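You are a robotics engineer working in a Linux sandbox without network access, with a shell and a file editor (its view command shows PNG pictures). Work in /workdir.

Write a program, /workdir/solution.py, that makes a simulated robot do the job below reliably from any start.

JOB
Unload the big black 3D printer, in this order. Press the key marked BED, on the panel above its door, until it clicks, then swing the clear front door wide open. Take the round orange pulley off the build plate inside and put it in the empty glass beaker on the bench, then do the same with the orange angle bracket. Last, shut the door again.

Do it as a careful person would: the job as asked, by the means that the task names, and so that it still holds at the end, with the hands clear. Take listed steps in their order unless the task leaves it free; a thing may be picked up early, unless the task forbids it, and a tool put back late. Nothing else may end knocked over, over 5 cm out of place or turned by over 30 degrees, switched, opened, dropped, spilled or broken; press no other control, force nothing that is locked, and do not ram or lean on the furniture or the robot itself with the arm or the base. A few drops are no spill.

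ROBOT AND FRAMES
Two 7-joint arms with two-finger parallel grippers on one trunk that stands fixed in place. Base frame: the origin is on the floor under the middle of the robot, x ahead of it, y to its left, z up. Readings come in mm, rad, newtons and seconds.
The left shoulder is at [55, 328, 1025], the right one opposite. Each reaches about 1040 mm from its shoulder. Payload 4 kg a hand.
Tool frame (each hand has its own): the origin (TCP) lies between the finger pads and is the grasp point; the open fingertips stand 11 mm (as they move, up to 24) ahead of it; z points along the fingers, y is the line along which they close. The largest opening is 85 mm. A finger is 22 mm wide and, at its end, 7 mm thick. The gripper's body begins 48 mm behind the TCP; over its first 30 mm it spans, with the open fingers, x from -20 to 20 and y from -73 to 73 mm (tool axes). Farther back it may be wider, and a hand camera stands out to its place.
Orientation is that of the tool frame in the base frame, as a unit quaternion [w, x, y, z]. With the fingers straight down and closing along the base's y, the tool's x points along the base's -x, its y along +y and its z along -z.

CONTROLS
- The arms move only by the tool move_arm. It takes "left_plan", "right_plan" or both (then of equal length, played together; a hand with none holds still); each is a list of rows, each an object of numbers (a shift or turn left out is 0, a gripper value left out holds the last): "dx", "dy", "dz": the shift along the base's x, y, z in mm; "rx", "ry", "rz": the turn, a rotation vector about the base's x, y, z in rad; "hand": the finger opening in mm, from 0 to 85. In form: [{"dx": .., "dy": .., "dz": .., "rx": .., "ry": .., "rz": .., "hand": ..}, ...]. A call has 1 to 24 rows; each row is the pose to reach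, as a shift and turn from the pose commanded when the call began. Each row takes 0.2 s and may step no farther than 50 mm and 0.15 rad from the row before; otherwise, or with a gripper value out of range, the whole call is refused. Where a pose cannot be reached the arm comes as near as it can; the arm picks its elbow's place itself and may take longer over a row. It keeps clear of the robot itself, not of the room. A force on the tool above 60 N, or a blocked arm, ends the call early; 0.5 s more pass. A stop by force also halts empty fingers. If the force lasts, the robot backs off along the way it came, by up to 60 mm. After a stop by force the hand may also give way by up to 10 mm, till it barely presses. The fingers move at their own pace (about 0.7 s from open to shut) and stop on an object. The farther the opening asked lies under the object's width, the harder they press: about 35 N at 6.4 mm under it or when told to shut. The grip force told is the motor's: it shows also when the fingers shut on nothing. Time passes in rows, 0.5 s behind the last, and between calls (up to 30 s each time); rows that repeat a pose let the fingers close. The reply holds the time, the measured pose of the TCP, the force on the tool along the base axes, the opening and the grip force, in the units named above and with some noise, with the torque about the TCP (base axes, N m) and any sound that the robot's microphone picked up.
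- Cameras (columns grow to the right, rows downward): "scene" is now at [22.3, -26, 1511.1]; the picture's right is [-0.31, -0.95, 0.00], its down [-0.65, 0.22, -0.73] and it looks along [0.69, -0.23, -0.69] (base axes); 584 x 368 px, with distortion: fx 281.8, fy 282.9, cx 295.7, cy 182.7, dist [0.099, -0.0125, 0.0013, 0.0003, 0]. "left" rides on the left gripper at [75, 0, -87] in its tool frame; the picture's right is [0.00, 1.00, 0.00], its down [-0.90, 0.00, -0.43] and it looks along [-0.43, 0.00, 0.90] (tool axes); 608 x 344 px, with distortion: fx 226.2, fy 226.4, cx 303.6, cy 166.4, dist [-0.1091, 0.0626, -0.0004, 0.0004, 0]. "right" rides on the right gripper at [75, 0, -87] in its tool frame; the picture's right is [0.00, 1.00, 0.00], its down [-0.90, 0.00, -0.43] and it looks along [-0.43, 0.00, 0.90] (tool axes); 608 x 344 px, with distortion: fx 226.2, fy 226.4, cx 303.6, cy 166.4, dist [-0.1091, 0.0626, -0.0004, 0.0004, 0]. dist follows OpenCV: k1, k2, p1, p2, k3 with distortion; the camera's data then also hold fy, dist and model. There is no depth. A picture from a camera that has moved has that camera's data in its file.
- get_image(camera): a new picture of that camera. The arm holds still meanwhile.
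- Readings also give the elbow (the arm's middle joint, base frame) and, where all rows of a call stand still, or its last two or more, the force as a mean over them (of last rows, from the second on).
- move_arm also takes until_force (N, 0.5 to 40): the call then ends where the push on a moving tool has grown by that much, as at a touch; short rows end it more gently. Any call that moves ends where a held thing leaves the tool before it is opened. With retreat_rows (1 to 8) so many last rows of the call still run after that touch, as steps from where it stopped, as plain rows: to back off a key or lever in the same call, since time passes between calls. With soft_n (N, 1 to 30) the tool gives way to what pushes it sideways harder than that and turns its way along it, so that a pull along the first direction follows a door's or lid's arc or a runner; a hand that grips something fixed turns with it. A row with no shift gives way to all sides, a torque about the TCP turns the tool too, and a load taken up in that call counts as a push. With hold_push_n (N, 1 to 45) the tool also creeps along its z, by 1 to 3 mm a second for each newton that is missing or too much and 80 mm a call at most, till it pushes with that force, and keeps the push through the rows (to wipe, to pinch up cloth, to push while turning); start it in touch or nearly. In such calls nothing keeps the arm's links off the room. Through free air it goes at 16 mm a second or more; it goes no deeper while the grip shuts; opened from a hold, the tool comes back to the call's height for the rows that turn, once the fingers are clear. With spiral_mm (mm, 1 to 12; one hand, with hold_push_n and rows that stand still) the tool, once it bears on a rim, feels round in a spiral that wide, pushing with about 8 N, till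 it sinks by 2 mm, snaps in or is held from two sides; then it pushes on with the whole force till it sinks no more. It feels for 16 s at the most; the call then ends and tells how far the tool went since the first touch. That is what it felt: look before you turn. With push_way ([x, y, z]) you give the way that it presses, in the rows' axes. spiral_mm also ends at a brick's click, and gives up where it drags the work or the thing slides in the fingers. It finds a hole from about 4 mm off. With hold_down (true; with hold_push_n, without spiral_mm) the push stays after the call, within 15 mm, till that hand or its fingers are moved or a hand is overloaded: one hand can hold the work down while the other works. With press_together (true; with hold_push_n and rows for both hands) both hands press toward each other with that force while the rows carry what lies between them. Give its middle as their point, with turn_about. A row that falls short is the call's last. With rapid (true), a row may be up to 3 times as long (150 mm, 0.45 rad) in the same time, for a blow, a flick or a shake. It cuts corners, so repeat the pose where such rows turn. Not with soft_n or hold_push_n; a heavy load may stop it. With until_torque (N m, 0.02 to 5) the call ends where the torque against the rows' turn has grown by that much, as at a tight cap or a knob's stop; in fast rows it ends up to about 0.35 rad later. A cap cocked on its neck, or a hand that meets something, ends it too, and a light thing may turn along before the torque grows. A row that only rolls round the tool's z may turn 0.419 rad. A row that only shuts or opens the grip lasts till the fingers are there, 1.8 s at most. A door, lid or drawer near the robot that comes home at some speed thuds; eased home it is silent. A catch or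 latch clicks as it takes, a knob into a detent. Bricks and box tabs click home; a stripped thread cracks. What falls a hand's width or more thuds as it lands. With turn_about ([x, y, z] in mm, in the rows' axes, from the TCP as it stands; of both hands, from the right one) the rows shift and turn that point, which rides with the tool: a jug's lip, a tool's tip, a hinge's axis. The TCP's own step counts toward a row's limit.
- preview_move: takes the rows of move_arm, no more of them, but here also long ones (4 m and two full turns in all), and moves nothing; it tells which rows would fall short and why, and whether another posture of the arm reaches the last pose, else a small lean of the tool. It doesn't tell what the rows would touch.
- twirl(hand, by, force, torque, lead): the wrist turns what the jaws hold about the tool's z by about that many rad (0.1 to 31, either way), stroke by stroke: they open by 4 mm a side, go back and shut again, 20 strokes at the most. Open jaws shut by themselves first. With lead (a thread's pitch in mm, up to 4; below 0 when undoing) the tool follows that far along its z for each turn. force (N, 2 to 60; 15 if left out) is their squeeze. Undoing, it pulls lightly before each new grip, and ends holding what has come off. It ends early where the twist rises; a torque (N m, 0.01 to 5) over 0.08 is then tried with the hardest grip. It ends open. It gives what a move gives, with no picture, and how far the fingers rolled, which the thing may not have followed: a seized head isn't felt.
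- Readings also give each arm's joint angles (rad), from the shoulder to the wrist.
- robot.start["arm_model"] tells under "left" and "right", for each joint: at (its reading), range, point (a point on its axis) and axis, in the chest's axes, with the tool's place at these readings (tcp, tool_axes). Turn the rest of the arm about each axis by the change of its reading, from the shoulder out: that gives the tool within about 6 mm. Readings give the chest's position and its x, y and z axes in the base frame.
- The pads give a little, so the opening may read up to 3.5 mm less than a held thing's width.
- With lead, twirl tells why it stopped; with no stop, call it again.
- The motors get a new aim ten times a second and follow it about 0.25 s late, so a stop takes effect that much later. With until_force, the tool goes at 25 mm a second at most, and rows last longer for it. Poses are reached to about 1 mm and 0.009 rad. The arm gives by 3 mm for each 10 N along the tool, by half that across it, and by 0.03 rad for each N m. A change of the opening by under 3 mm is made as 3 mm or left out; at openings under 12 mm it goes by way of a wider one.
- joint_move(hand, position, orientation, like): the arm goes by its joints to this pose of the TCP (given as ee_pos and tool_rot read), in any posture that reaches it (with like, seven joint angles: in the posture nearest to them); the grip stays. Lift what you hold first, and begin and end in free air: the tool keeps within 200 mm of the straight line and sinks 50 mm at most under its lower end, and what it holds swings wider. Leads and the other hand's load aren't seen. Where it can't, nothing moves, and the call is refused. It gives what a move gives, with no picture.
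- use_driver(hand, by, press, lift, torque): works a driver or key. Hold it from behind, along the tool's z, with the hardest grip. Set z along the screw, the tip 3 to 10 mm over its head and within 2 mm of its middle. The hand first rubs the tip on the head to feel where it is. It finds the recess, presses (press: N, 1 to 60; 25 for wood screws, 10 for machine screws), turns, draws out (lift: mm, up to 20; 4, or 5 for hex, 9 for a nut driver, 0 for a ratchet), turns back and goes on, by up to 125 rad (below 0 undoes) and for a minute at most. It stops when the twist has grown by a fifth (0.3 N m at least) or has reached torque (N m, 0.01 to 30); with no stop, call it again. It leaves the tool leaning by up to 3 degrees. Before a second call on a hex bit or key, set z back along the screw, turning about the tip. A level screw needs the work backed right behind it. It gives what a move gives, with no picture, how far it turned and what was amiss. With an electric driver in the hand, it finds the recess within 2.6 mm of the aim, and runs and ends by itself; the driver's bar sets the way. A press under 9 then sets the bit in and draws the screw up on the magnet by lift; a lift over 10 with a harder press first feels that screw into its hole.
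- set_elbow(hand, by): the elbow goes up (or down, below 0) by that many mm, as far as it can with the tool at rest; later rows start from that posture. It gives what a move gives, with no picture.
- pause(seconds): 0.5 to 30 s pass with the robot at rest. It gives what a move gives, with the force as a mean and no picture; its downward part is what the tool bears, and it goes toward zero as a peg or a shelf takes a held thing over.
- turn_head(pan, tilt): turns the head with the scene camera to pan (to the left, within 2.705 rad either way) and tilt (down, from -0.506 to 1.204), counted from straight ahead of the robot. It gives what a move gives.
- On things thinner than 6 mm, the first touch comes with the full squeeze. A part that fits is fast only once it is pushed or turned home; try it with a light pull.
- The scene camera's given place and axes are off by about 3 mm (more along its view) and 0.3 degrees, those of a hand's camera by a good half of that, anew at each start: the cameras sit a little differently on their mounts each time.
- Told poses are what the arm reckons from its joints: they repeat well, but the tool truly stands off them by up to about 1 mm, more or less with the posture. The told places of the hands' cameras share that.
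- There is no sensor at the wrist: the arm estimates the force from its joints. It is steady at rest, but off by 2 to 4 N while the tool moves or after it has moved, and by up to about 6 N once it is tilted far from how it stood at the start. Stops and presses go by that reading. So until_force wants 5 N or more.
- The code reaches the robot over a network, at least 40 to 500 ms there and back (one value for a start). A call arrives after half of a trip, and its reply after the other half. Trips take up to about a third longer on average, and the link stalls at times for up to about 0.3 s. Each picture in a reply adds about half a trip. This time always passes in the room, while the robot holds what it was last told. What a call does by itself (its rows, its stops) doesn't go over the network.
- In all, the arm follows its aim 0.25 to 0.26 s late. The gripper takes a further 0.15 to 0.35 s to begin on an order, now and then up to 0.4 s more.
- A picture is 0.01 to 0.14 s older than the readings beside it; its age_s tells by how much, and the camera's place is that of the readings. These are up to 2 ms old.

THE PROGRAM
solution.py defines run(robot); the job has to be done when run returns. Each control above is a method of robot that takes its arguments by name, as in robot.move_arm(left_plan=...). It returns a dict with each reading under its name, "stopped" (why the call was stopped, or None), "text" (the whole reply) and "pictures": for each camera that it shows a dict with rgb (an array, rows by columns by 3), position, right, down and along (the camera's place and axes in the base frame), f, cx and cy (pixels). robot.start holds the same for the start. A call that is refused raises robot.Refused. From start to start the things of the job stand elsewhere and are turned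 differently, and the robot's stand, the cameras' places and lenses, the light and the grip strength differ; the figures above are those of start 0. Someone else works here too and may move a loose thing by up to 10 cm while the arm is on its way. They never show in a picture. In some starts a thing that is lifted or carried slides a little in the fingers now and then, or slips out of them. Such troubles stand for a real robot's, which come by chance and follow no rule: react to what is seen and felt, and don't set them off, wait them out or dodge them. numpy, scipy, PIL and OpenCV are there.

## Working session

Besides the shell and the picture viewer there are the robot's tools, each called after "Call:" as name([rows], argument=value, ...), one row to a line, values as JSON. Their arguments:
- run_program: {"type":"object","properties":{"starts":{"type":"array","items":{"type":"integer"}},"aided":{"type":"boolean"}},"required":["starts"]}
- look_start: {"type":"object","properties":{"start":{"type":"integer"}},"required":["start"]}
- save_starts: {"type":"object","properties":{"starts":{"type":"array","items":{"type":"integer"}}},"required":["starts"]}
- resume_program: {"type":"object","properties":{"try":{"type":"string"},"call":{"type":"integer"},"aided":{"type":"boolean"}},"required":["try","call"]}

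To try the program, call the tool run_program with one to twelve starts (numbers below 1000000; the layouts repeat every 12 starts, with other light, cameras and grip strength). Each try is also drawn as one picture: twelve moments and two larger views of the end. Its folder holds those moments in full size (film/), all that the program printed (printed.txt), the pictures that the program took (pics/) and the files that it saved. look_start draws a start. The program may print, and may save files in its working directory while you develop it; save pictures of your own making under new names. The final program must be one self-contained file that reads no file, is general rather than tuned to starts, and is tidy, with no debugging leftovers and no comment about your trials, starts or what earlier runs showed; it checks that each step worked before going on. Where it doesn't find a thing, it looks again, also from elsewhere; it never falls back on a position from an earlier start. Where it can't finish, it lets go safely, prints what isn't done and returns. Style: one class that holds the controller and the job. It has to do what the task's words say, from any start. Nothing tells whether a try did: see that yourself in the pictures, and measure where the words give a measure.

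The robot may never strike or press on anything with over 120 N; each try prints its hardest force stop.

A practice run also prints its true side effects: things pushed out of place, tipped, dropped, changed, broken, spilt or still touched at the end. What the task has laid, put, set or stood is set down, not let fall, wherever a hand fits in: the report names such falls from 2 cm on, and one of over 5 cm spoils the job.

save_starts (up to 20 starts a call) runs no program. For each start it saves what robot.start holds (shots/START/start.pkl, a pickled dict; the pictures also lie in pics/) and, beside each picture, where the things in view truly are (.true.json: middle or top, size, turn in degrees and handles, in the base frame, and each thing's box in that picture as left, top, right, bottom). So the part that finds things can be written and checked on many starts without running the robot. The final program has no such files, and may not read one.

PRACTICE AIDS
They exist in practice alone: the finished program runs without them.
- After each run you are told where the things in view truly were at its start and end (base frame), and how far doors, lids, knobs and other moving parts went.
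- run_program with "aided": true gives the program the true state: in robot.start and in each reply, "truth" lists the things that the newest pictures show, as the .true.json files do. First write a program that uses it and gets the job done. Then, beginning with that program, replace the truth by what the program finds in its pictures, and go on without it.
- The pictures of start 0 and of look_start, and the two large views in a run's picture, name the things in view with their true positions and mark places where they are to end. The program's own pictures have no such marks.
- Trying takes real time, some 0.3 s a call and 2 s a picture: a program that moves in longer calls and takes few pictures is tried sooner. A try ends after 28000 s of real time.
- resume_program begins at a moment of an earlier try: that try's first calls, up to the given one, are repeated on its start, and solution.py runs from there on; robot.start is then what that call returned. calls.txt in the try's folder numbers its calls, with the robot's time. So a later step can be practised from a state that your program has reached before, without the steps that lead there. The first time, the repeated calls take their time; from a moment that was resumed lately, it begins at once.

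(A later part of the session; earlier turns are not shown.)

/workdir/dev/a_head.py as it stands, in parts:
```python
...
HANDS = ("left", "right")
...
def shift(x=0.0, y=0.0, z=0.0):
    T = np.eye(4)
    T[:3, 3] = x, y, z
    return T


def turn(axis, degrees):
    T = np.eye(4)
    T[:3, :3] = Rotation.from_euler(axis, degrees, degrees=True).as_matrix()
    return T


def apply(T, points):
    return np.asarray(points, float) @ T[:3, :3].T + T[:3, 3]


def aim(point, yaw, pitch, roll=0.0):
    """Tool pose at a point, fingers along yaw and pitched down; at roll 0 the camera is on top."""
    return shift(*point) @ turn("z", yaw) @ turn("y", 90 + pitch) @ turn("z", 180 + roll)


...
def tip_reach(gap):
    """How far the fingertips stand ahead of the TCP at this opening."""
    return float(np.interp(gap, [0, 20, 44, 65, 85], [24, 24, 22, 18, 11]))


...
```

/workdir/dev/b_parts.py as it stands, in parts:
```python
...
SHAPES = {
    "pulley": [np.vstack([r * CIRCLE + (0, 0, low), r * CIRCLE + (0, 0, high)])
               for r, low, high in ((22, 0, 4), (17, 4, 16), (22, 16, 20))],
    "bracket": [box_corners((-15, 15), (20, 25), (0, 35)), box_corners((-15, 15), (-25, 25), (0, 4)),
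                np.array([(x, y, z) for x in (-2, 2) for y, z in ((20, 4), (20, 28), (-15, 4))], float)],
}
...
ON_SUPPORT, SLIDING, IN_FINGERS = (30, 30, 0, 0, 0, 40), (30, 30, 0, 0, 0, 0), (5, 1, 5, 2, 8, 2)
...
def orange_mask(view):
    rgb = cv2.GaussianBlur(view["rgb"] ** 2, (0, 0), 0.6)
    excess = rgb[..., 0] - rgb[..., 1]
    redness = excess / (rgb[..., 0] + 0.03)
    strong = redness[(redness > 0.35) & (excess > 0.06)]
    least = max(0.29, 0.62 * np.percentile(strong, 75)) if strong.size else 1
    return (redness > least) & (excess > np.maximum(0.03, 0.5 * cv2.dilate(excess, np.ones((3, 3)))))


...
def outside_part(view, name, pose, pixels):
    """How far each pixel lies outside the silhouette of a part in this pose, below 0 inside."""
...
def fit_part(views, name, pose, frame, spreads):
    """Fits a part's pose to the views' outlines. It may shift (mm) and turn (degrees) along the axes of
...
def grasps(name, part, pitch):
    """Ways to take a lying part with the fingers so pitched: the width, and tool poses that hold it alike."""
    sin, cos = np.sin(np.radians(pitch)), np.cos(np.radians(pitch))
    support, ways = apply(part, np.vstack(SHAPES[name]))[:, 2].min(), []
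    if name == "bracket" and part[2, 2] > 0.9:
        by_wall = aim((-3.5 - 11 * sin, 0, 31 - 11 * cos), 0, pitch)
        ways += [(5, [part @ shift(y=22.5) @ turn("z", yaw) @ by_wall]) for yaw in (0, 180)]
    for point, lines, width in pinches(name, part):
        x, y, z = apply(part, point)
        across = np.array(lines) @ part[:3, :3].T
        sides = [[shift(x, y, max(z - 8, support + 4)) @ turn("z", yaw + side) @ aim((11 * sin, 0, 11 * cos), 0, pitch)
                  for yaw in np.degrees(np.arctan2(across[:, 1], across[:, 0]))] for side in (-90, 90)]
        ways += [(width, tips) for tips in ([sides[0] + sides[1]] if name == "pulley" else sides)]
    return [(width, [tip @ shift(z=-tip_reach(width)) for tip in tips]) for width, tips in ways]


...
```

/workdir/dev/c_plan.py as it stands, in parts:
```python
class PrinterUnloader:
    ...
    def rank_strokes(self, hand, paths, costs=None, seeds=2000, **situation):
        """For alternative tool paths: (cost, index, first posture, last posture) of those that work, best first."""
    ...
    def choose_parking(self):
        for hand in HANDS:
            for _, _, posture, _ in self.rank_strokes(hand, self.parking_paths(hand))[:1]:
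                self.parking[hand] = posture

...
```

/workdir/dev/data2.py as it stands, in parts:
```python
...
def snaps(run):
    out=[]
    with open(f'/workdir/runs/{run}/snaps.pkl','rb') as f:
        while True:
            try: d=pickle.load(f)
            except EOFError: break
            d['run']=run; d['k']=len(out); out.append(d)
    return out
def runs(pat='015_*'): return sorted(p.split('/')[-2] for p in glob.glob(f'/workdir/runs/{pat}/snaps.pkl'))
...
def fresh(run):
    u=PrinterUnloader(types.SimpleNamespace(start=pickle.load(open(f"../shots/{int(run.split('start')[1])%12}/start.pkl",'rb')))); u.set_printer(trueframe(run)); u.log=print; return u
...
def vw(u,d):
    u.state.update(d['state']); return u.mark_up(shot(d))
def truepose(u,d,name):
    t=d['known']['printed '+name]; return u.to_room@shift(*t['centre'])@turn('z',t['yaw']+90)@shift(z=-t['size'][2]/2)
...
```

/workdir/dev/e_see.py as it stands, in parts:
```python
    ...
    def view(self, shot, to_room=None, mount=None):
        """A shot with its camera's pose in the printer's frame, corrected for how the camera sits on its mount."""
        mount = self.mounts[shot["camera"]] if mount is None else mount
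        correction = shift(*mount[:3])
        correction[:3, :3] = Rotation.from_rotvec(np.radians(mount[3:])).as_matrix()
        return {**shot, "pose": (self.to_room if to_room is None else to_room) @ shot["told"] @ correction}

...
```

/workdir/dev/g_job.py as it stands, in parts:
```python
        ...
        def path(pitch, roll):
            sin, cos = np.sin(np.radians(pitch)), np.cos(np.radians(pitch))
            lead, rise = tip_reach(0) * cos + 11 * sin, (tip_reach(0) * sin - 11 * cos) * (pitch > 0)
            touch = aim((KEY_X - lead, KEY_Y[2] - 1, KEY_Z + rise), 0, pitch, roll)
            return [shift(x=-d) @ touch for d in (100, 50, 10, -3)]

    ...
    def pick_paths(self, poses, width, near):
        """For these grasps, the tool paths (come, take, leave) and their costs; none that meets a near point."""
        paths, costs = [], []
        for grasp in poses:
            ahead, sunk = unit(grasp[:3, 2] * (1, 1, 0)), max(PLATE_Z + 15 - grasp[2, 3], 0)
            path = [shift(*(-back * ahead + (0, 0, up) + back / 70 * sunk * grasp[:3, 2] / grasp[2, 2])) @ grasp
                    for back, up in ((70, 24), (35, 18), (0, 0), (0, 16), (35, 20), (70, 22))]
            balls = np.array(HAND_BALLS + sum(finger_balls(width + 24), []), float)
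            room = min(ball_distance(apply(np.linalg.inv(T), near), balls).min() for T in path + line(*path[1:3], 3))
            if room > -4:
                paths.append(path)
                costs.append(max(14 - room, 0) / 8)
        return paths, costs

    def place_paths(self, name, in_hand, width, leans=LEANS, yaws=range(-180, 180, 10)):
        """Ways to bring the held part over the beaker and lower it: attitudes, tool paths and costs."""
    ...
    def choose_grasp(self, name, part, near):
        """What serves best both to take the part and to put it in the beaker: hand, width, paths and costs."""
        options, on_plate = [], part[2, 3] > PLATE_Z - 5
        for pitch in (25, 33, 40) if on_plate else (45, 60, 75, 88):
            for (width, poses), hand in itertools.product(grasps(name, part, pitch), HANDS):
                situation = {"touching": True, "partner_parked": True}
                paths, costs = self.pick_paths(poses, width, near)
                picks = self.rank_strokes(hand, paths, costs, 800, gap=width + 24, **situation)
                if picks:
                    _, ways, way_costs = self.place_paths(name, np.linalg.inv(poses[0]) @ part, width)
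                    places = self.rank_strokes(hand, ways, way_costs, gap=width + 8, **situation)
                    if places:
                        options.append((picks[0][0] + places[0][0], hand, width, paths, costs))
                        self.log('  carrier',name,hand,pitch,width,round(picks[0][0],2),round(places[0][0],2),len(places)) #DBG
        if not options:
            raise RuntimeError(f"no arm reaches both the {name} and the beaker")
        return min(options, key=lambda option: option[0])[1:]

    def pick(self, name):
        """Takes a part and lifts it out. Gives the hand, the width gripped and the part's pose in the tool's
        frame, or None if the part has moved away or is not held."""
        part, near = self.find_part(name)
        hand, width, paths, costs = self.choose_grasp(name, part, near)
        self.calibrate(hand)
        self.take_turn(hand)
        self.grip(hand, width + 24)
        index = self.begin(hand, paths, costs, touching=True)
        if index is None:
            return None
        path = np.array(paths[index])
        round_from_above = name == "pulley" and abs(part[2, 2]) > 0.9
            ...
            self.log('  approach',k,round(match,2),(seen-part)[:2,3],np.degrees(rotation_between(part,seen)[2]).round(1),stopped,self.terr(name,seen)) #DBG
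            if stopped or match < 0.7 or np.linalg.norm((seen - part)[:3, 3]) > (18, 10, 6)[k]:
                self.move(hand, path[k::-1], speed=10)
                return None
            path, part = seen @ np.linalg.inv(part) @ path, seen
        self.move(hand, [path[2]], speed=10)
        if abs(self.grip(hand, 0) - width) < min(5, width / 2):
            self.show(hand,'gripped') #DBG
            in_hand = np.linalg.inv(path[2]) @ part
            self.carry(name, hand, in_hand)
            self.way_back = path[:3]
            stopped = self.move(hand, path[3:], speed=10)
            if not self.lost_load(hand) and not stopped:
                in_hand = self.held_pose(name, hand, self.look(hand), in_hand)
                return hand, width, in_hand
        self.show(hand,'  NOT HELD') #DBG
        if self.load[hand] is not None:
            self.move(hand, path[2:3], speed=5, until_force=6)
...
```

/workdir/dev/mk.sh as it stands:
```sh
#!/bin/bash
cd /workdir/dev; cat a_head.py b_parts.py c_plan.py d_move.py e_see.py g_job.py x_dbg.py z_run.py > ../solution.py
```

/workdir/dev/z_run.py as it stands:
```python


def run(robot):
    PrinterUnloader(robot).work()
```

View /workdir/pics/a.png

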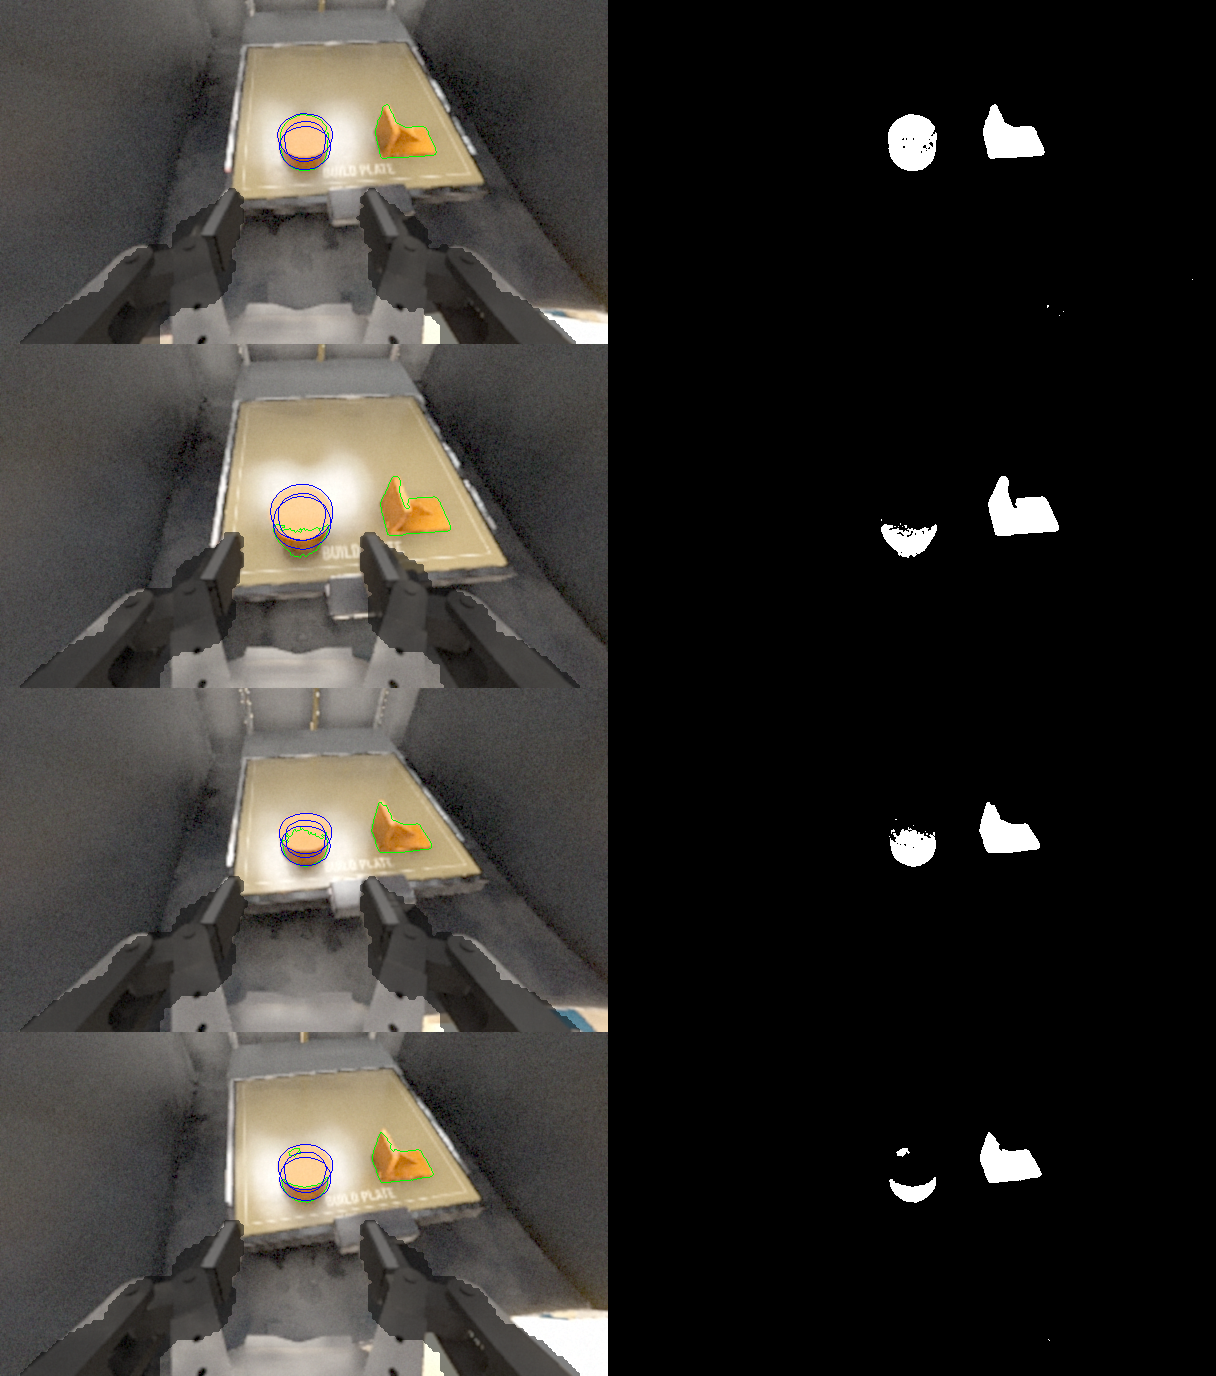

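```bash
cd /workdir/dev; ls ../runs | awk -F_ '{print $1}' | uniq -c | tail -6; cat > t23.py <<'E'
exec(open('/workdir/dev/data2.py').read())
for run in runs('015_*')+runs('018_*'):
    S=snaps(run); u=fresh(run); print(run,len(S),collections.Counter(tuple(d['tag'][:3]) if not isinstance(d['tag'],str) else d['tag'] for d in S) if 0 else '')
    n=0
    for d in S:
        if d['cam']=='scene' or 'printed pulley' not in d['seen'] or d['door']<100: continue
        t=d['known']['printed pulley']; P=truepose(u,d,'pulley')
        if abs(P[2,3]-914)>2 or not 60<P[0,3]<320 or P[1,3]>0: continue
        v=vw(u,d); 
        if np.linalg.norm(v['pose'][:3,3]-P[:3,3])>400: continue
        H,W=v['orange'].shape; uu,vv=np.meshgrid(np.arange(W),np.arange(H)); dist=outside_part(v,'pulley',P,np.c_[uu.ravel(),vv.ravel()]).reshape(H,W)
        rgb=cv2.GaussianBlur(v['rgb']**2,(0,0),0.6)*255
        ins=(dist<-3)&~v['hidden']; out=(dist>5)&(dist<12)&~v['hidden']
        if ins.sum()<50: continue
        hue=(rgb[...,0]-rgb[...,1])/(rgb[...,0]-rgb[...,2]+20)
        n+=1
        if n<=5: print('  ',d['k'],'in',np.median(rgb[ins],0).round(),np.percentile(hue[ins],[3,50,97]).round(2),'exc',np.percentile((rgb[...,0]-rgb[...,1])[ins],[3,50]).round(),'out',np.median(rgb[out],0).round(),np.percentile(hue[out],[3,50,97]).round(2),np.percentile((rgb[...,0]-rgb[...,1])[out],[50,97]).round())
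E
python t23.py 2>&1 | cut -c1-200 | head -70
```

```text
      1 012
      1 013
      1 014
      9 015
      6 016
      2 018
015_start24 33 
   7 in [217. 107.  30.] [0.51 0.53 0.54] exc [ 45. 109.] out [99. 82. 46.] [0.11 0.23 0.26] [17. 19.]
   8 in [198.  96.  25.] [0.51 0.53 0.54] exc [ 49. 101.] out [88. 72. 39.] [0.   0.23 0.26] [16. 19.]
   9 in [246. 142.  61.] [0.49 0.51 0.54] exc [ 53. 103.] out [135. 112.  63.] [0.11 0.24 0.28] [21. 24.]
   10 in [234. 133.  54.] [0.48 0.51 0.52] exc [ 59. 101.] out [130. 110.  62.] [0.12 0.23 0.29] [16. 22.]
   11 in [227. 123.  45.] [0.5  0.51 0.53] exc [ 90. 103.] out [115.  97.  55.] [0.13 0.21 0.26] [12. 21.]
015_start25 31 
   6 in [205. 108.  44.] [0.49 0.54 0.55] exc [39. 96.] out [135. 130. 112.] [-0.13  0.1   0.17] [ 4. 11.]
   7 in [205. 119.  70.] [0.47 0.56 0.56] exc [40. 86.] out [109.  97.  65.] [-0.2   0.16  0.19] [10. 14.]
   8 in [212. 119.  53.] [0.45 0.52 0.53] exc [35. 90.] out [113. 102.  71.] [-0.27  0.15  0.21] [ 8. 12.]
   9 in [209. 116.  53.] [0.4  0.52 0.54] exc [25. 91.] out [110. 102.  75.] [-0.21  0.14  0.22] [ 7. 12.]
   10 in [213. 113.  42.] [0.34 0.52 0.54] exc [18. 98.] out [94. 87. 57.] [-0.24  0.14  0.3 ] [ 7. 18.]
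015_start26 33 
   6 in [232. 125.  65.] [0.52 0.57 0.58] exc [ 53. 102.] out [138. 122.  93.] [0.18 0.24 0.28] [17. 20.]
   7 in [209. 100.  29.] [0.51 0.54 0.56] exc [ 50. 107.] out [106.  89.  55.] [0.17 0.23 0.27] [15. 21.]
   8 in [232. 138.  76.] [0.48 0.54 0.56] exc [43. 91.] out [143. 127. 101.] [0.14 0.23 0.29] [14. 21.]
   9 in [245. 140.  72.] [0.46 0.54 0.55] exc [ 37. 103.] out [143. 128.  99.] [0.15 0.23 0.29] [14. 20.]
   10 in [220. 118.  52.] [0.47 0.55 0.56] exc [ 37. 101.] out [90. 77. 49.] [0.13 0.22 0.28] [12. 17.]
015_start27 32 
   6 in [210. 115.  61.] [0.52 0.56 0.57] exc [49. 94.] out [137. 127. 102.] [0.03 0.18 0.22] [10. 15.]
   7 in [194.  99.  43.] [0.51 0.55 0.56] exc [47. 93.] out [104.  89.  59.] [0.05 0.2  0.24] [11. 17.]
   8 in [244. 142.  72.] [0.52 0.53 0.55] exc [ 65. 100.] out [134. 116.  74.] [-0.01  0.22  0.26] [17. 20.]
   9 in [234. 136.  69.] [0.48 0.53 0.54] exc [39. 96.] out [135. 120.  88.] [-0.05  0.2   0.27] [12. 19.]
   10 in [252. 146.  72.] [0.49 0.54 0.55] exc [ 42. 105.] out [131. 114.  74.] [-0.01  0.19  0.28] [10. 19.]
015_start30 33 
   6 in [130.  56.  12.] [0.5  0.54 0.57] exc [42. 74.] out [86. 70. 44.] [-0.    0.23  0.28] [13. 19.]
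   7 in [122.  52.   9.] [0.49 0.52 0.54] exc [40. 69.] out [72. 58. 33.] [-0.03  0.22  0.29] [13. 18.]
   8 in [230. 124.  49.] [0.52 0.53 0.55] exc [ 56. 103.] out [125. 103.  60.] [0.17 0.26 0.3 ] [20. 24.]
   9 in [227. 125.  55.] [0.51 0.53 0.54] exc [ 56. 102.] out [124. 102.  60.] [0.17 0.25 0.32] [17. 23.]
   10 in [203. 106.  43.] [0.52 0.53 0.55] exc [91. 97.] out [92. 78. 49.] [0.16 0.23 0.3 ] [12. 20.]
015_start31 34 
   7 in [206. 113.  56.] [0.51 0.55 0.55] exc [46. 92.] out [120. 113.  87.] [-0.02  0.15  0.2 ] [ 8. 14.]
   8 in [209. 112.  47.] [0.51 0.54 0.55] exc [51. 95.] out [100.  86.  53.] [-0.    0.19  0.22] [12. 15.]
   9 in [218. 129.  61.] [0.5  0.51 0.53] exc [49. 88.] out [119. 105.  68.] [-0.05  0.18  0.24] [12. 16.]
   10 in [220. 128.  61.] [0.48 0.52 0.52] exc [41. 91.] out [122. 108.  76.] [-0.04  0.17  0.25] [ 9. 16.]
   11 in [234. 130.  54.] [0.51 0.52 0.54] exc [ 98. 104.] out [117. 101.  62.] [-0.03  0.17  0.38] [ 9. 35.]
015_start33 33 
   7 in [234. 108.  43.] [0.56 0.59 0.61] exc [ 63. 124.] out [143. 117.  89.] [0.32 0.36 0.41] [26. 29.]
   8 in [214.  97.  37.] [0.52 0.59 0.6 ] exc [ 44. 116.] out [117.  90.  56.] [0.3  0.34 0.4 ] [26. 30.]
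   9 in [212. 123.  65.] [0.5  0.54 0.55] exc [46. 89.] out [155. 144. 125.] [0.07 0.22 0.29] [11. 17.]
   10 in [209. 114.  52.] [0.49 0.53 0.54] exc [40. 94.] out [111.  94.  68.] [0.05 0.23 0.3 ] [13. 18.]
   11 in [192.  97.  37.] [0.51 0.54 0.55] exc [65. 95.] out [88. 72. 43.] [0.19 0.23 0.36] [13. 30.]
015_start34 32 
   6 in [128.  56.  17.] [0.51 0.54 0.56] exc [51. 75.] out [89. 77. 49.] [-0.05  0.22  0.27] [13. 19.]
   7 in [125.  56.  16.] [0.51 0.53 0.55] exc [53. 71.] out [83. 70. 45.] [-0.06  0.22  0.29] [13. 20.]
   8 in [216. 127.  72.] [0.5  0.54 0.55] exc [50. 88.] out [126. 117.  90.] [-0.07  0.18  0.26] [11. 16.]
   9 in [252. 157.  82.] [0.48 0.5  0.51] exc [70. 94.] out [149. 132.  93.] [-0.1   0.2   0.31] [13. 21.]
   10 in [230. 131.  57.] [0.49 0.51 0.52] exc [86. 98.] out [112.  93.  56.] [0.13 0.19 0.48] [12. 64.]
015_start35 34 
   6 in [222. 116.  55.] [0.54 0.57 0.58] exc [ 56. 104.] out [120. 102.  71.] [0.24 0.27 0.31] [19. 22.]
   7 in [195.  94.  33.] [0.52 0.55 0.57] exc [ 51. 100.] out [97. 78. 46.] [0.24 0.27 0.3 ] [18. 22.]
   8 in [242. 136.  71.] [0.51 0.55 0.57] exc [ 50. 106.] out [151. 131.  96.] [0.22 0.27 0.31] [20. 24.]
   9 in [220. 116.  53.] [0.52 0.56 0.57] exc [ 53. 104.] out [112.  93.  62.] [0.21 0.26 0.3 ] [16. 21.]
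   10 in [194.  94.  35.] [0.54 0.55 0.57] exc [ 94. 100.] out [75. 60. 33.] [0.21 0.25 0.3 ] [15. 20.]
018_start100 16 
   7 in [227. 126.  61.] [0.51 0.54 0.55] exc [51. 98.] out [140. 131. 113.] [-0.1   0.19  0.24] [10. 17.]
   8 in [227. 122.  47.] [0.49 0.53 0.54] exc [ 43. 104.] out [112.  96.  60.] [-0.08  0.21  0.24] [14. 18.]
   12 in [249. 152.  74.] [0.48 0.49 0.54] exc [54. 94.] out [176. 162. 136.] [-0.03  0.21  0.27] [12. 18.]
   13 in [195. 101.  39.] [0.46 0.53 0.55] exc [37. 94.] out [82. 72. 48.] [-0.01  0.19  0.26] [10. 16.]
   14 in [95. 41.  7.] [0.44 0.5  0.54] exc [30. 44.] out [65. 63. 47.] [-0.62  0.13  0.3 ] [ 5. 23.]
018_start105 29 
   6 in [38. 34. 32.] [0.06 0.14 0.22] exc [2. 4.] out [36. 32. 30.] [0.05 0.14 0.21] [3. 6.]
   7 in [228. 115.  40.] [0.53 0.54 0.56] exc [ 56. 112.] out [151. 133. 106.] [0.18 0.25 0.32] [16. 21.]
   8 in [253. 145.  56.] [0.48 0.5  0.57] exc [ 52. 105.] out [145. 120.  86.] [0.15 0.27 0.31] [21. 29.]
   9 in [253. 160.  80.] [0.47 0.49 0.57] exc [59. 91.] out [208. 193. 164.] [0.2  0.26 0.33] [16. 25.]
   10 in [254. 172.  89.] [0.41 0.44 0.56] exc [52. 77.] out [201. 180. 144.] [0.06 0.27 0.36] [20. 28.]
```

```bash
cd /workdir/dev; cat > t23.py <<'E'
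exec(open('/workdir/dev/data2.py').read())
def feats(v):
    rgb=cv2.GaussianBlur(v['rgb']**2,(0,0),0.6)
    few=rgb[::4,::4].reshape(-1,3); grey=few[(few.min(1)>0.65*few.max(1))&(few.max(1)>0.08)&(few.max(1)<0.9)]
    cast=np.median(grey/grey[:,:1],0); rgb=rgb/cast
    return rgb*255,cast
for run in runs('015_*')+runs('018_*'):
    S=snaps(run); u=fresh(run); R=[]
    for d in S:
        if d['cam']=='scene' or 'printed pulley' not in d['seen'] or d['door']<100: continue
        t=d['known']['printed pulley']; P=truepose(u,d,'pulley')
        if abs(P[2,3]-914)>2 or not 60<P[0,3]<320 or P[1,3]>0: continue
        v=vw(u,d); 
        if np.linalg.norm(v['pose'][:3,3]-P[:3,3])>400: continue
        H,W=v['orange'].shape; uu,vv=np.meshgrid(np.arange(W),np.arange(H)); dist=outside_part(v,'pulley',P,np.c_[uu.ravel(),vv.ravel()]).reshape(H,W)
        rgb,cast=feats(v)
        ins=(dist<-3)&~v['hidden']; out=(dist>5)&(dist<12)&~v['hidden']
        if ins.sum()<50 or v['orange'][ins].mean()<0.1: continue
        hue=(rgb[...,0]-rgb[...,1])/(rgb[...,0]-rgb[...,2]+20)
        R.append(np.r_[cast[1:],np.percentile(hue[ins],[3,50]),np.percentile(hue[out],[50,95]),np.percentile((rgb[...,0]-rgb[...,1])[ins],3)])
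    R=np.array(R); print(run,len(R),R.min(0),R.max(0))
E
python t23.py 2>&1 | cut -c1-200 | head -70
```

```text
015_start24 5 [ 0.95  0.86  0.47  0.5   0.19  0.23 44.04] [ 0.98  0.91  0.5   0.52  0.21  0.27 87.42]
015_start25 5 [ 1.02  0.97  0.37  0.55  0.18  0.22 19.71] [ 1.06  1.05  0.5   0.58  0.23  0.35 40.97]
015_start26 5 [ 0.95  0.86  0.45  0.53  0.19  0.23 36.1 ] [ 0.97  0.9   0.51  0.57  0.21  0.27 49.89]
015_start27 5 [ 0.96  0.89  0.48  0.53  0.13  0.19 39.19] [ 1.    0.98  0.52  0.56  0.22  0.27 65.28]
015_start30 5 [ 0.95  0.89  0.47  0.51  0.19  0.24 38.92] [ 0.97  0.92  0.52  0.53  0.23  0.3  88.8 ]
015_start31 5 [ 0.98  0.89  0.49  0.52  0.15  0.2  41.23] [  1.02   0.97   0.53   0.56   0.22   0.34 100.78]
015_start33 5 [ 0.86  0.77  0.48  0.53  0.13  0.19 38.88] [ 0.98  0.95  0.51  0.54  0.21  0.29 62.33]
015_start34 5 [ 0.97  0.92  0.5   0.52  0.2   0.24 50.35] [ 1.04  1.02  0.51  0.55  0.26  0.46 90.9 ]
015_start35 5 [ 0.91  0.8   0.49  0.53  0.15  0.22 47.11] [ 0.92  0.83  0.52  0.55  0.19  0.25 87.05]
018_start100 6 [ 0.99  0.97  0.44  0.49  0.14  0.23 30.12] [ 1.01  1.    0.5   0.54  0.23  0.3  54.14]
018_start105 22 [ 0.91  0.84  0.31  0.34  0.01  0.15 45.35] [ 0.94  0.89  0.51  0.52  0.18  1.98 66.69]
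```

```bash
cd /workdir/dev; cat mock.py | head -40; ls ../runs/018_start100 ../runs/018_start100/film; cat > t24.py <<'E'
exec(open('/workdir/dev/data2.py').read())
for run in runs('015_*'):
    S=snaps(run); u=fresh(run); last={}
    for d in S:
        for n in('pulley','bracket'):
            if 'printed '+n in d['seen']:
                P=truepose(u,d,n)
                if abs(P[2,3]-914)<1 and P[1,3]<0:
                    k=(*P[:2,3].round(),round(np.degrees(np.arctan2(P[1,0],P[0,0]))))
                    if last.get(n)!=k: print(run,d['k'],n,np.array(k))
                    last[n]=k
E
python t24.py | head -40
```

```text
import pickle,time,types,sys
exec(''.join(open(f).read() for f in('a_head.py','b_parts.py','c_plan.py','d_move.py','g_job.py','x_dbg.py')))
B={0:(102,150),1:(114,141),2:(98,139),3:(121,157),4:(110,150),5:(105,145),6:(106,141),7:(93,140),8:(110,150),9:(122,151),10:(112,144),11:(117,139)}
class Mock(PrinterUnloader):
    def __init__(s,lay,seed=0,quiet=False):
        super().__init__(types.SimpleNamespace(start=pickle.load(open(f'../shots/{lay}/start.pkl','rb')),Refused=KeyError)); s.lay=lay; s.rng=np.random.default_rng(seed); s.n=0; s.quiet=quiet; s.state['stopped']=None
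        s.true={'pulley':shift(139,-143,914),'bracket':shift(139,-233,914)}; s.b=np.array(B[lay],float); s.held=None
    def log(s,*a):
        if not s.quiet: print(*a)
    def show(s,*a): pass
    def tell(s,*a): pass
    def inhand(s,*a): pass
    def setq(s,h,q):
        s.state[h+'_joint angles']=q; T=s.to_base@s.chain(h,q)[2][0]; s.state[h+'_ee_pos']=T[:3,3]; s.state[h+'_tool_rot']=np.roll(Rotation.from_matrix(T[:3,:3]).as_quat(),1)
    def hop(s,h,q):
        s.heard=''; s.n+=1; s.setq(h,q); s.aimed[h]=s.to_base@s.tool(h)
    def move(s,h,poses,gap=None,**o):
        s.heard='click' if o.get('until_force') else ''
        if o.get('until_force') and s.door==0: return 'touch'
        for g in poses:
            a=s.tool(h)
            for T in line(a,g,int(np.linalg.norm(a[:3,3]-g[:3,3])/15)+1):
                q,ok=s.solve(h,T,s.joints(h),10); s.setq(h,q[0])
                if not ok[0]: print('  !! unreachable')
        s.aimed[h]=s.to_base@s.tool(h)
        if gap is not None: s.state[h+'_finger_gap']=max(gap,8)
    def find_printer(s): s.set_printer(shift(*LAY[s.lay][0])@turn('z',LAY[s.lay][1]))
    def snap(s,h): pass
    def refine_printer(s,h): pass
    def find_beaker(s,c=0): s.beaker=s.b
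    def find_part(s,n,c=0): return s.true[n]
if __name__=='__main__':
    for lay in map(int,sys.argv[1:]):
        t=time.time(); u=Mock(lay); print('== layout',lay)
        try: u.work()
        except RuntimeError as e: print('TROUBLE',e)
        print(u.n,'hops',round(time.time()-t),'s')
../runs/018_start100:
calls.txt
film
film.png
log.txt
pics
printed.txt
snaps.pkl
solution.py

../runs/018_start100/film:
00_0s.png
01_13s.png
02_25s.png
03_46s.png
04_57s.png
05_75s.png
06_87s.png
07_104s.png
08_118s.png
09_139s.png
10_163s.png
11_186s.png
015_start24 0 pulley [ 139. -143.    0.]
015_start24 0 bracket [ 139. -233.    0.]
015_start24 12 bracket [ 140. -230.   -8.]
015_start25 0 pulley [ 139. -143.    0.]
015_start25 0 bracket [ 139. -233.    0.]
015_start26 0 pulley [ 139. -143.    0.]
015_start26 0 bracket [ 139. -233.    0.]
015_start27 0 pulley [ 139. -143.    0.]
015_start27 0 bracket [ 139. -233.    0.]
015_start30 0 pulley [ 139. -142.    0.]
015_start30 0 bracket [ 139. -233.    0.]
015_start30 10 bracket [ 143. -232.    0.]
015_start30 11 bracket [ 141. -231.   -3.]
015_start31 0 pulley [ 139. -143.    0.]
015_start31 0 bracket [ 139. -233.    0.]
015_start33 0 pulley [ 140. -143.    0.]
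015_start33 0 bracket [ 140. -233.    0.]
015_start34 0 pulley [ 139. -144.    0.]
015_start34 0 bracket [ 139. -234.    0.]
015_start35 0 pulley [ 139. -142.    0.]
015_start35 0 bracket [ 139. -233.    0.]
015_start35 21 bracket [ 150. -185.   -4.]
```

View /workdir/runs/018_start100/film.png

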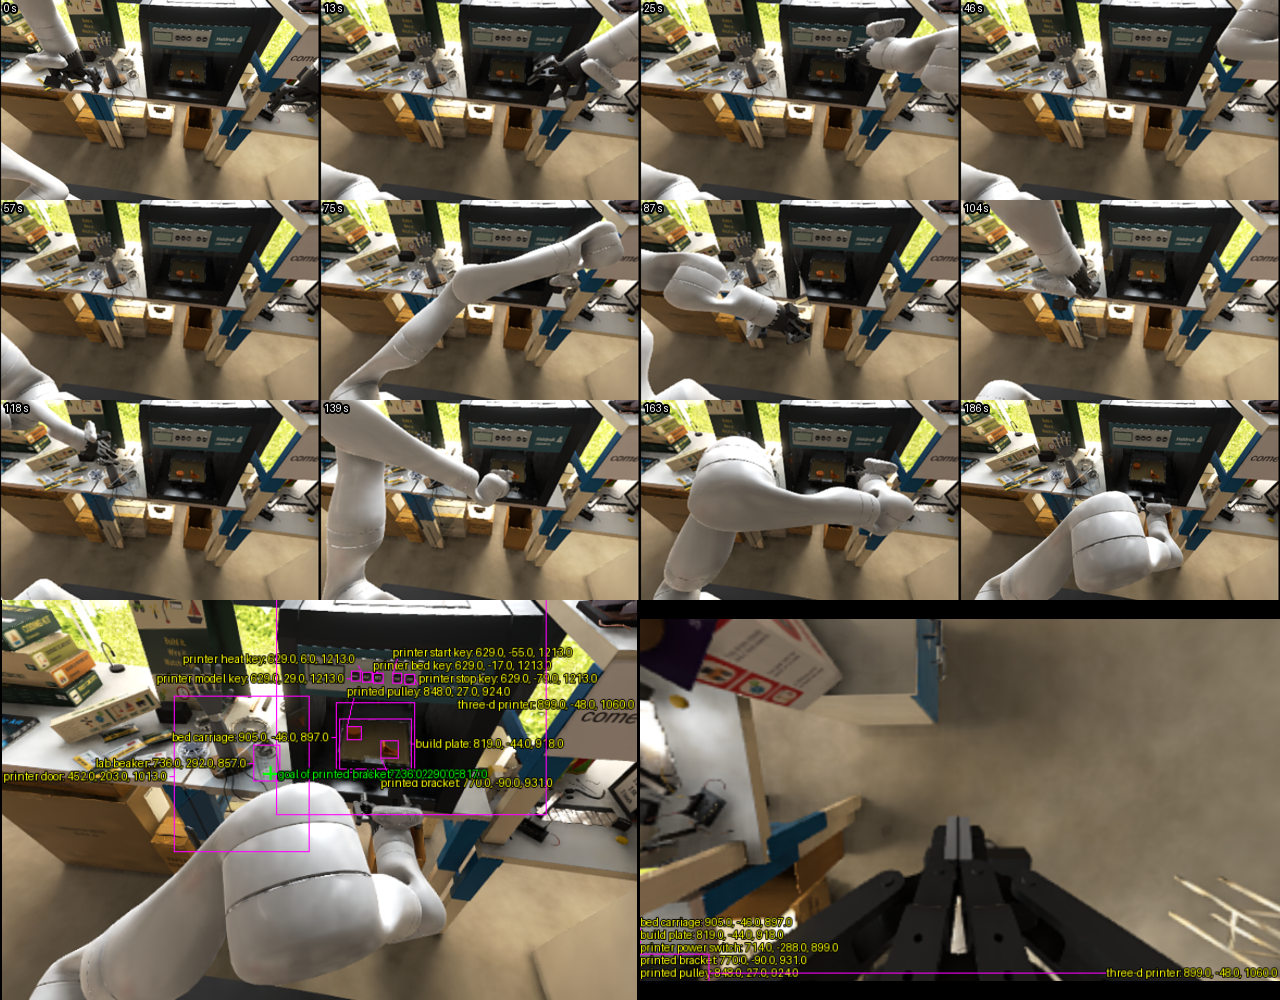

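```bash
cd /workdir/dev; cat > cov.py <<'E'
exec(open('/workdir/dev/data2.py').read())
B={0:(102,150),1:(114,141),2:(98,139),3:(121,157),4:(110,150),5:(105,145),6:(106,141),7:(93,140),8:(110,150),9:(122,151),10:(112,144),11:(117,139)}
def setup(lay):
    u=fresh('x_start%d'%lay); u.log=lambda *a:0; u.door=110.; u.beaker=np.array(B[lay],float); u.choose_parking(); return u
def cell(u,name,x,y,yaw,other):
    on='bracket' if name=='pulley' else 'pulley'
    near=np.vstack([apply(shift(*other,914),np.vstack(SHAPES[on])) if other else np.zeros((1,3))])
    part=shift(x,y,914)@turn('z',yaw)
    try: r=u.choose_grasp(name,part,near); return r[0][0].upper()+str(r[1])[0]
    except RuntimeError as e: return '..'
if __name__=='__main__':
    name=sys.argv[1]
    for lay in map(int,sys.argv[2:]):
        u=setup(lay); t=time.time(); print('layout',lay)
        for x in (235,205,175,100):
            if name=='pulley': print(x,[cell(u,name,x,y,0,(139,-233)) for y in (-95,-140,-185)],flush=True)
            else: print(x,[cell(u,name,x,y,a,None) for y,a in ((-190,0),(-235,-20),(-235,20),(-280,0))],flush=True)
        print(round(time.time()-t),'s')
E
(timeout 500 python cov.py pulley 4 9 > /tmp/c1 2>&1 &) ; timeout 500 python cov.py bracket 4 9 > /tmp/c2 2>&1; sleep 5; cat /tmp/c1 /tmp/c2
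```

```text
layout 4
235 ['..', '..', '..']
205 ['L4', 'L4', 'L4']
175 ['L4', 'L4', 'L4']
100 ['L4', 'L4', 'L4']
46 s
layout 9
235 ['..', '..', '..']
layout 4
235 ['L5', 'L5', 'L5', 'L5']
205 ['L5', 'L5', 'L5', 'L5']
175 ['L5', 'L5', 'L5', 'L5']
100 ['L5', 'L5', 'L5', 'L5']
29 s
layout 9
235 ['L5', 'L5', '..', '..']
205 ['L5', 'L5', '..', '..']
175 ['L5', 'L5', '..', '..']
100 ['L5', 'L5', '..', 'L5']
21 s
```

```bash
cd /workdir; python -c "
import cv2,numpy as np
a=cv2.imread('runs/018_start100/film/02_25s.png');print(a.shape)
b=cv2.imread('runs/018_start100/film/06_87s.png');c=cv2.imread('runs/018_start100/film/01_13s.png')
h,w=a.shape[:2]
f=lambda im,x,y:cv2.resize((255*(im[int(y*h):int((y+.45)*h),int(x*w):int((x+.42)*w)]/255)**.55).astype('uint8'),(640,430),interpolation=cv2.INTER_CUBIC)
cv2.imwrite('pics/a.png',np.vstack([np.hstack([f(a,.57,0.02),f(b,.2,.4)]),np.hstack([f(c,.57,.1),f(cv2.imread('runs/018_start100/film/00_0s.png'),.05,.05)])]))"
```

```text
(400, 640, 3)
```

View /workdir/pics/a.png

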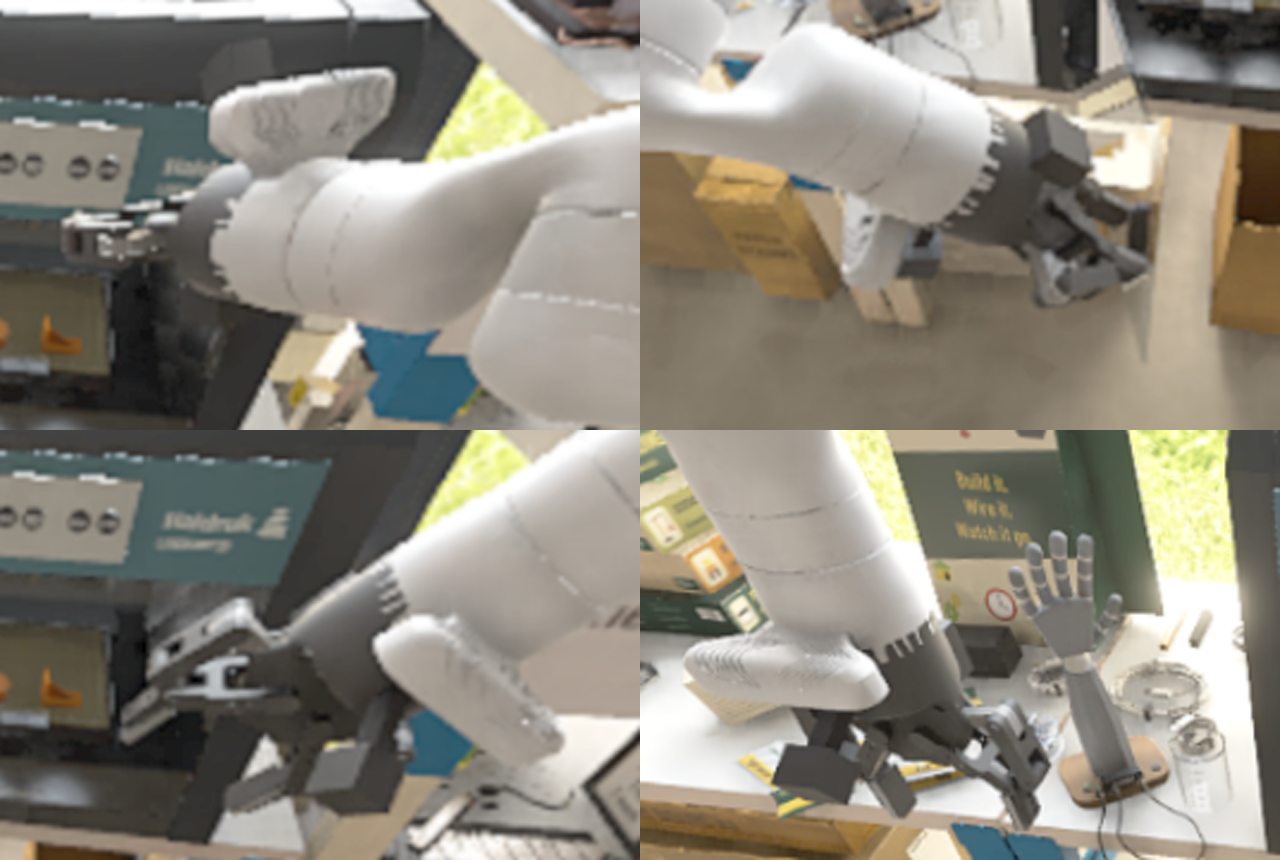

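```bash
cd /workdir/dev; python - <<'E'
import re
def sub(f,a,b):
    s=open(f).read(); assert s.count(a)==1,(f,a,s.count(a)); open(f,'w').write(s.replace(a,b))
sub('b_parts.py','''    rgb = cv2.GaussianBlur(view["rgb"] ** 2, (0, 0), 0.6)
    excess = rgb[..., 0] - rgb[..., 1]
    redness = excess / (rgb[..., 0] + 0.03)
    strong = redness[(redness > 0.35) & (excess > 0.06)]
    least = max(0.29, 0.62 * np.percentile(strong, 75)) if strong.size else 1
    return (redness > least) & (excess > np.maximum(0.03, 0.5 * cv2.dilate(excess, np.ones((3, 3)))))
''','''    """The pixels that have the parts' colour, also where a lamp's glare pales it."""
    rgb = cv2.GaussianBlur(view["rgb"] ** 2, (0, 0), 0.6)
    greys = rgb[(rgb.min(2) > 0.65 * rgb.max(2)) & (rgb.max(2) > 0.08) & (rgb.max(2) < 0.9)]
    cast = np.median(np.vstack([greys / greys[:, :1], np.ones(3)]), 0)
    red, green, blue = np.moveaxis(rgb / cast, 2, 0)
    excess = red - green
    redness = excess / (red + 0.03)
    strong = redness[(redness > 0.35) & (excess > 0.06)]
    least = max(0.26, 0.6 * np.percentile(strong, 75)) if strong.size else 1
    glaring = (red > 0.75) & (excess > 0.13) & (excess > 0.3 * (red - blue + 0.08))
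    return ((redness > least) | glaring) & (excess > np.maximum(0.03, 0.5 * cv2.dilate(excess, np.ones((3, 3)))))
''')
sub('b_parts.py','''    """Ways to take a lying part with the fingers so pitched: the width, and tool poses that hold it alike."""
''','''    """Ways to take a lying part with the fingers so pitched: the width, and tool poses that hold it alike,
    each with a cost. Fingers that come askew turn the part as they close; the first pose is a straight one."""
''')
sub('b_parts.py','''        by_wall = aim((-3.5 - 11 * sin, 0, 31 - 11 * cos), 0, pitch)
        ways += [(5, [part @ shift(y=22.5) @ turn("z", yaw) @ by_wall]) for yaw in (0, 180)]
''','''        by_wall = aim((5.5 - 11 * sin, 0, 31 - 11 * cos), 0, pitch)
        ways += [(5, [(part @ shift(-9 * way, 22.5) @ turn("z", 90 - 90 * way + askew) @ by_wall, abs(askew) / 20)
                      for askew in (0, -10, 10, -20, 20)]) for way in (1, -1)]
''')
sub('b_parts.py','''        ways += [(width, tips) for tips in ([sides[0] + sides[1]] if name == "pulley" else sides)]
    return [(width, [tip @ shift(z=-tip_reach(width)) for tip in tips]) for width, tips in ways]
''','''        alike = [sides[0] + sides[1]] if name == "pulley" else sides
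        ways += [(width, [(tip, 0) for tip in tips]) for tips in alike]
    return [(width, [(tip @ shift(z=-tip_reach(width)), cost) for tip, cost in tips]) for width, tips in ways]
''')
sub('g_job.py','for grasp in poses:','for grasp, cost in poses:')
sub('g_job.py','costs.append(max(14 - room, 0) / 8)','costs.append(cost + max(14 - room, 0) / 8)')
sub('g_job.py','for pitch in (25, 33, 40) if','for pitch in (25, 29, 34, 40) if')
sub('g_job.py','''                    _, ways, way_costs = self.place_paths(name, np.linalg.inv(poses[0]) @ part, width)
''','''                    in_hand = np.linalg.inv(poses[0][0]) @ part
                    _, ways, way_costs = self.place_paths(name, in_hand, width)
''')
sub('g_job.py','hand, width, paths, costs))','hand, width, in_hand, paths, costs))')
sub('g_job.py','''beaker: hand, width, paths and costs."""''','''beaker: the hand, the width
        gripped, the part's pose in the tool's frame, the tool paths and their costs."""''')
sub('g_job.py','hand, width, paths, costs = self.choose_grasp','hand, width, in_hand, paths, costs = self.choose_grasp')
sub('g_job.py','''            in_hand = np.linalg.inv(path[2]) @ part
''','')
E
cat > t25.py <<'E'
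exec(open('/workdir/dev/data2.py').read())
for run in runs(sys.argv[1]):
    S=snaps(run); u=fresh(run); R={'pulley':[],'bracket':[]}
    for d in S:
        if d['cam']=='scene' or d['door']<100: continue
        v=None
        for n in R:
            if 'printed '+n not in d['seen']: continue
            P=truepose(u,d,n)
            if abs(P[2,3]-914)>2 or not 60<P[0,3]<320 or P[1,3]>0: continue
            if v is None: v=vw(u,d)
            if np.linalg.norm(v['pose'][:3,3]-P[:3,3])>400 or v['pose'][1,3]>0: continue
            R[n].append(int(100*fit_part([v],n,P,np.eye(4),ON_SUPPORT)[1]))
    print(run,R)
E
python t25.py '01[58]_*' | cut -c1-250
(timeout 500 python cov.py pulley 4 9 > /tmp/c1 2>&1 &) ; timeout 500 python cov.py bracket 9 6 11 > /tmp/c2 2>&1; sleep 5; cat /tmp/c1 /tmp/c2
```

```text
015_start24 {'pulley': [100, 100, 99, 98, 98], 'bracket': [98, 97, 97, 96, 98, 98, 95, 98, 99, 99]}
015_start25 {'pulley': [99, 99, 98, 97, 98], 'bracket': [96, 98, 99, 98, 76, 99, 94, 99, 99, 94, 91]}
015_start26 {'pulley': [99, 99, 98, 97, 97], 'bracket': [98, 97, 98, 98, 98, 99, 98, 96, 96, 97, 96]}
015_start27 {'pulley': [99, 100, 99, 98, 94], 'bracket': [98, 93, 98, 97, 87, 98, 98, 93, 98, 98, 97]}
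015_start30 {'pulley': [99, 99, 98, 93, 93], 'bracket': [98, 97, 97, 94, 0, 97, 98, 99, 98, 97, 95]}
015_start31 {'pulley': [100, 99, 95, 91, 89], 'bracket': [98, 97, 96, 95, 84, 94, 98, 96, 98, 95, 94]}
015_start33 {'pulley': [99, 99, 99, 96, 99], 'bracket': [97, 96, 98, 99, 98, 98, 97, 94, 97, 97, 99]}
015_start34 {'pulley': [100, 100, 98, 93, 93], 'bracket': [98, 99, 97, 96, 95, 95, 98, 99, 99, 97, 96]}
015_start35 {'pulley': [99, 99, 98, 95, 93], 'bracket': [99, 99, 97, 97, 96, 97, 91, 97, 98, 98, 98, 98, 96]}
018_start100 {'pulley': [98, 99, 98, 99, 99, 100], 'bracket': [98, 97, 99, 99, 98, 98]}
018_start105 {'pulley': [99, 98, 98, 97, 100, 99, 98, 99, 98, 98, 99, 99, 96, 100, 99, 99, 100, 99, 99, 99, 99, 98], 'bracket': [97, 97, 98, 99, 97, 95, 99, 96, 96, 99, 96, 95, 99, 97, 94, 99, 97, 97, 99, 97, 95, 97]}
layout 4
235 ['L4', 'L4', 'L4']
205 ['L4', 'L4', 'L4']
175 ['L4', 'L4', 'L4']
100 ['L4', 'L4', 'L4']
70 s
layout 9
235 ['L4', 'L4', 'L4']
205 ['L4', 'L4', 'L4']
175 ['L4', 'L4', 'L4']
layout 9
235 ['L5', 'L5', 'L5', 'L5']
205 ['L5', 'L5', 'L5', 'L5']
175 ['L5', 'L5', 'L5', 'L5']
100 ['L5', 'L5', 'L5', 'L5']
37 s
layout 6
235 ['R5', 'R5', 'R5', 'R5']
205 ['R5', 'R5', 'R5', 'R5']
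175 ['R5', 'R5', 'R5', 'R5']
100 ['R5', 'R5', 'R5', 'R5']
28 s
layout 11
235 ['..', '..', '..', 'L5']
205 ['L5', 'L5', 'L5', 'L5']
175 ['L5', 'L5', 'L5', 'L5']
100 ['L5', 'L5', 'L5', 'L5']
37 s
```

```bash
cd /workdir/dev; cat > t26.py <<'E'
__name__='x'; exec(open('/workdir/dev/cov.py').read())
u=setup(11)
for x in (235,205):
  part=shift(x,-233,914)
  for pitch in (21,25,29,34,40):
    for (width,poses),hand in itertools.product(grasps('bracket',part,pitch),HANDS):
        paths,costs=u.pick_paths(poses,width,np.zeros((1,3)))
        picks=u.rank_strokes(hand,paths,costs,800,gap=width+24,touching=True,partner_parked=True)
        if picks:
            _,ways,wc=u.place_paths('bracket',np.linalg.inv(poses[0][0])@part,width)
            pl=u.rank_strokes(hand,ways,wc,gap=width+8,touching=True,partner_parked=True)
            print(x,pitch,width,hand,len(picks),round(picks[0][0],2),len(ways),len(pl),pl and round(pl[0][0],2))
E
python t26.py; ./mk.sh
```

```text
235 25 5 left 16 1.21 936 0 []
235 25 5 right 313 1.36 936 0 []
235 29 5 left 8 1.36 936 1 0.03
235 29 5 right 164 1.06 936 0 []
205 25 5 left 19 1.18 936 0 []
205 25 5 right 287 1.28 936 0 []
205 29 5 left 22 0.71 936 1 0.03
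205 29 5 right 307 0.83 936 0 []
205 34 5 left 30 0.91 1008 1 -0.09
205 34 5 right 153 1.07 1008 0 []
```

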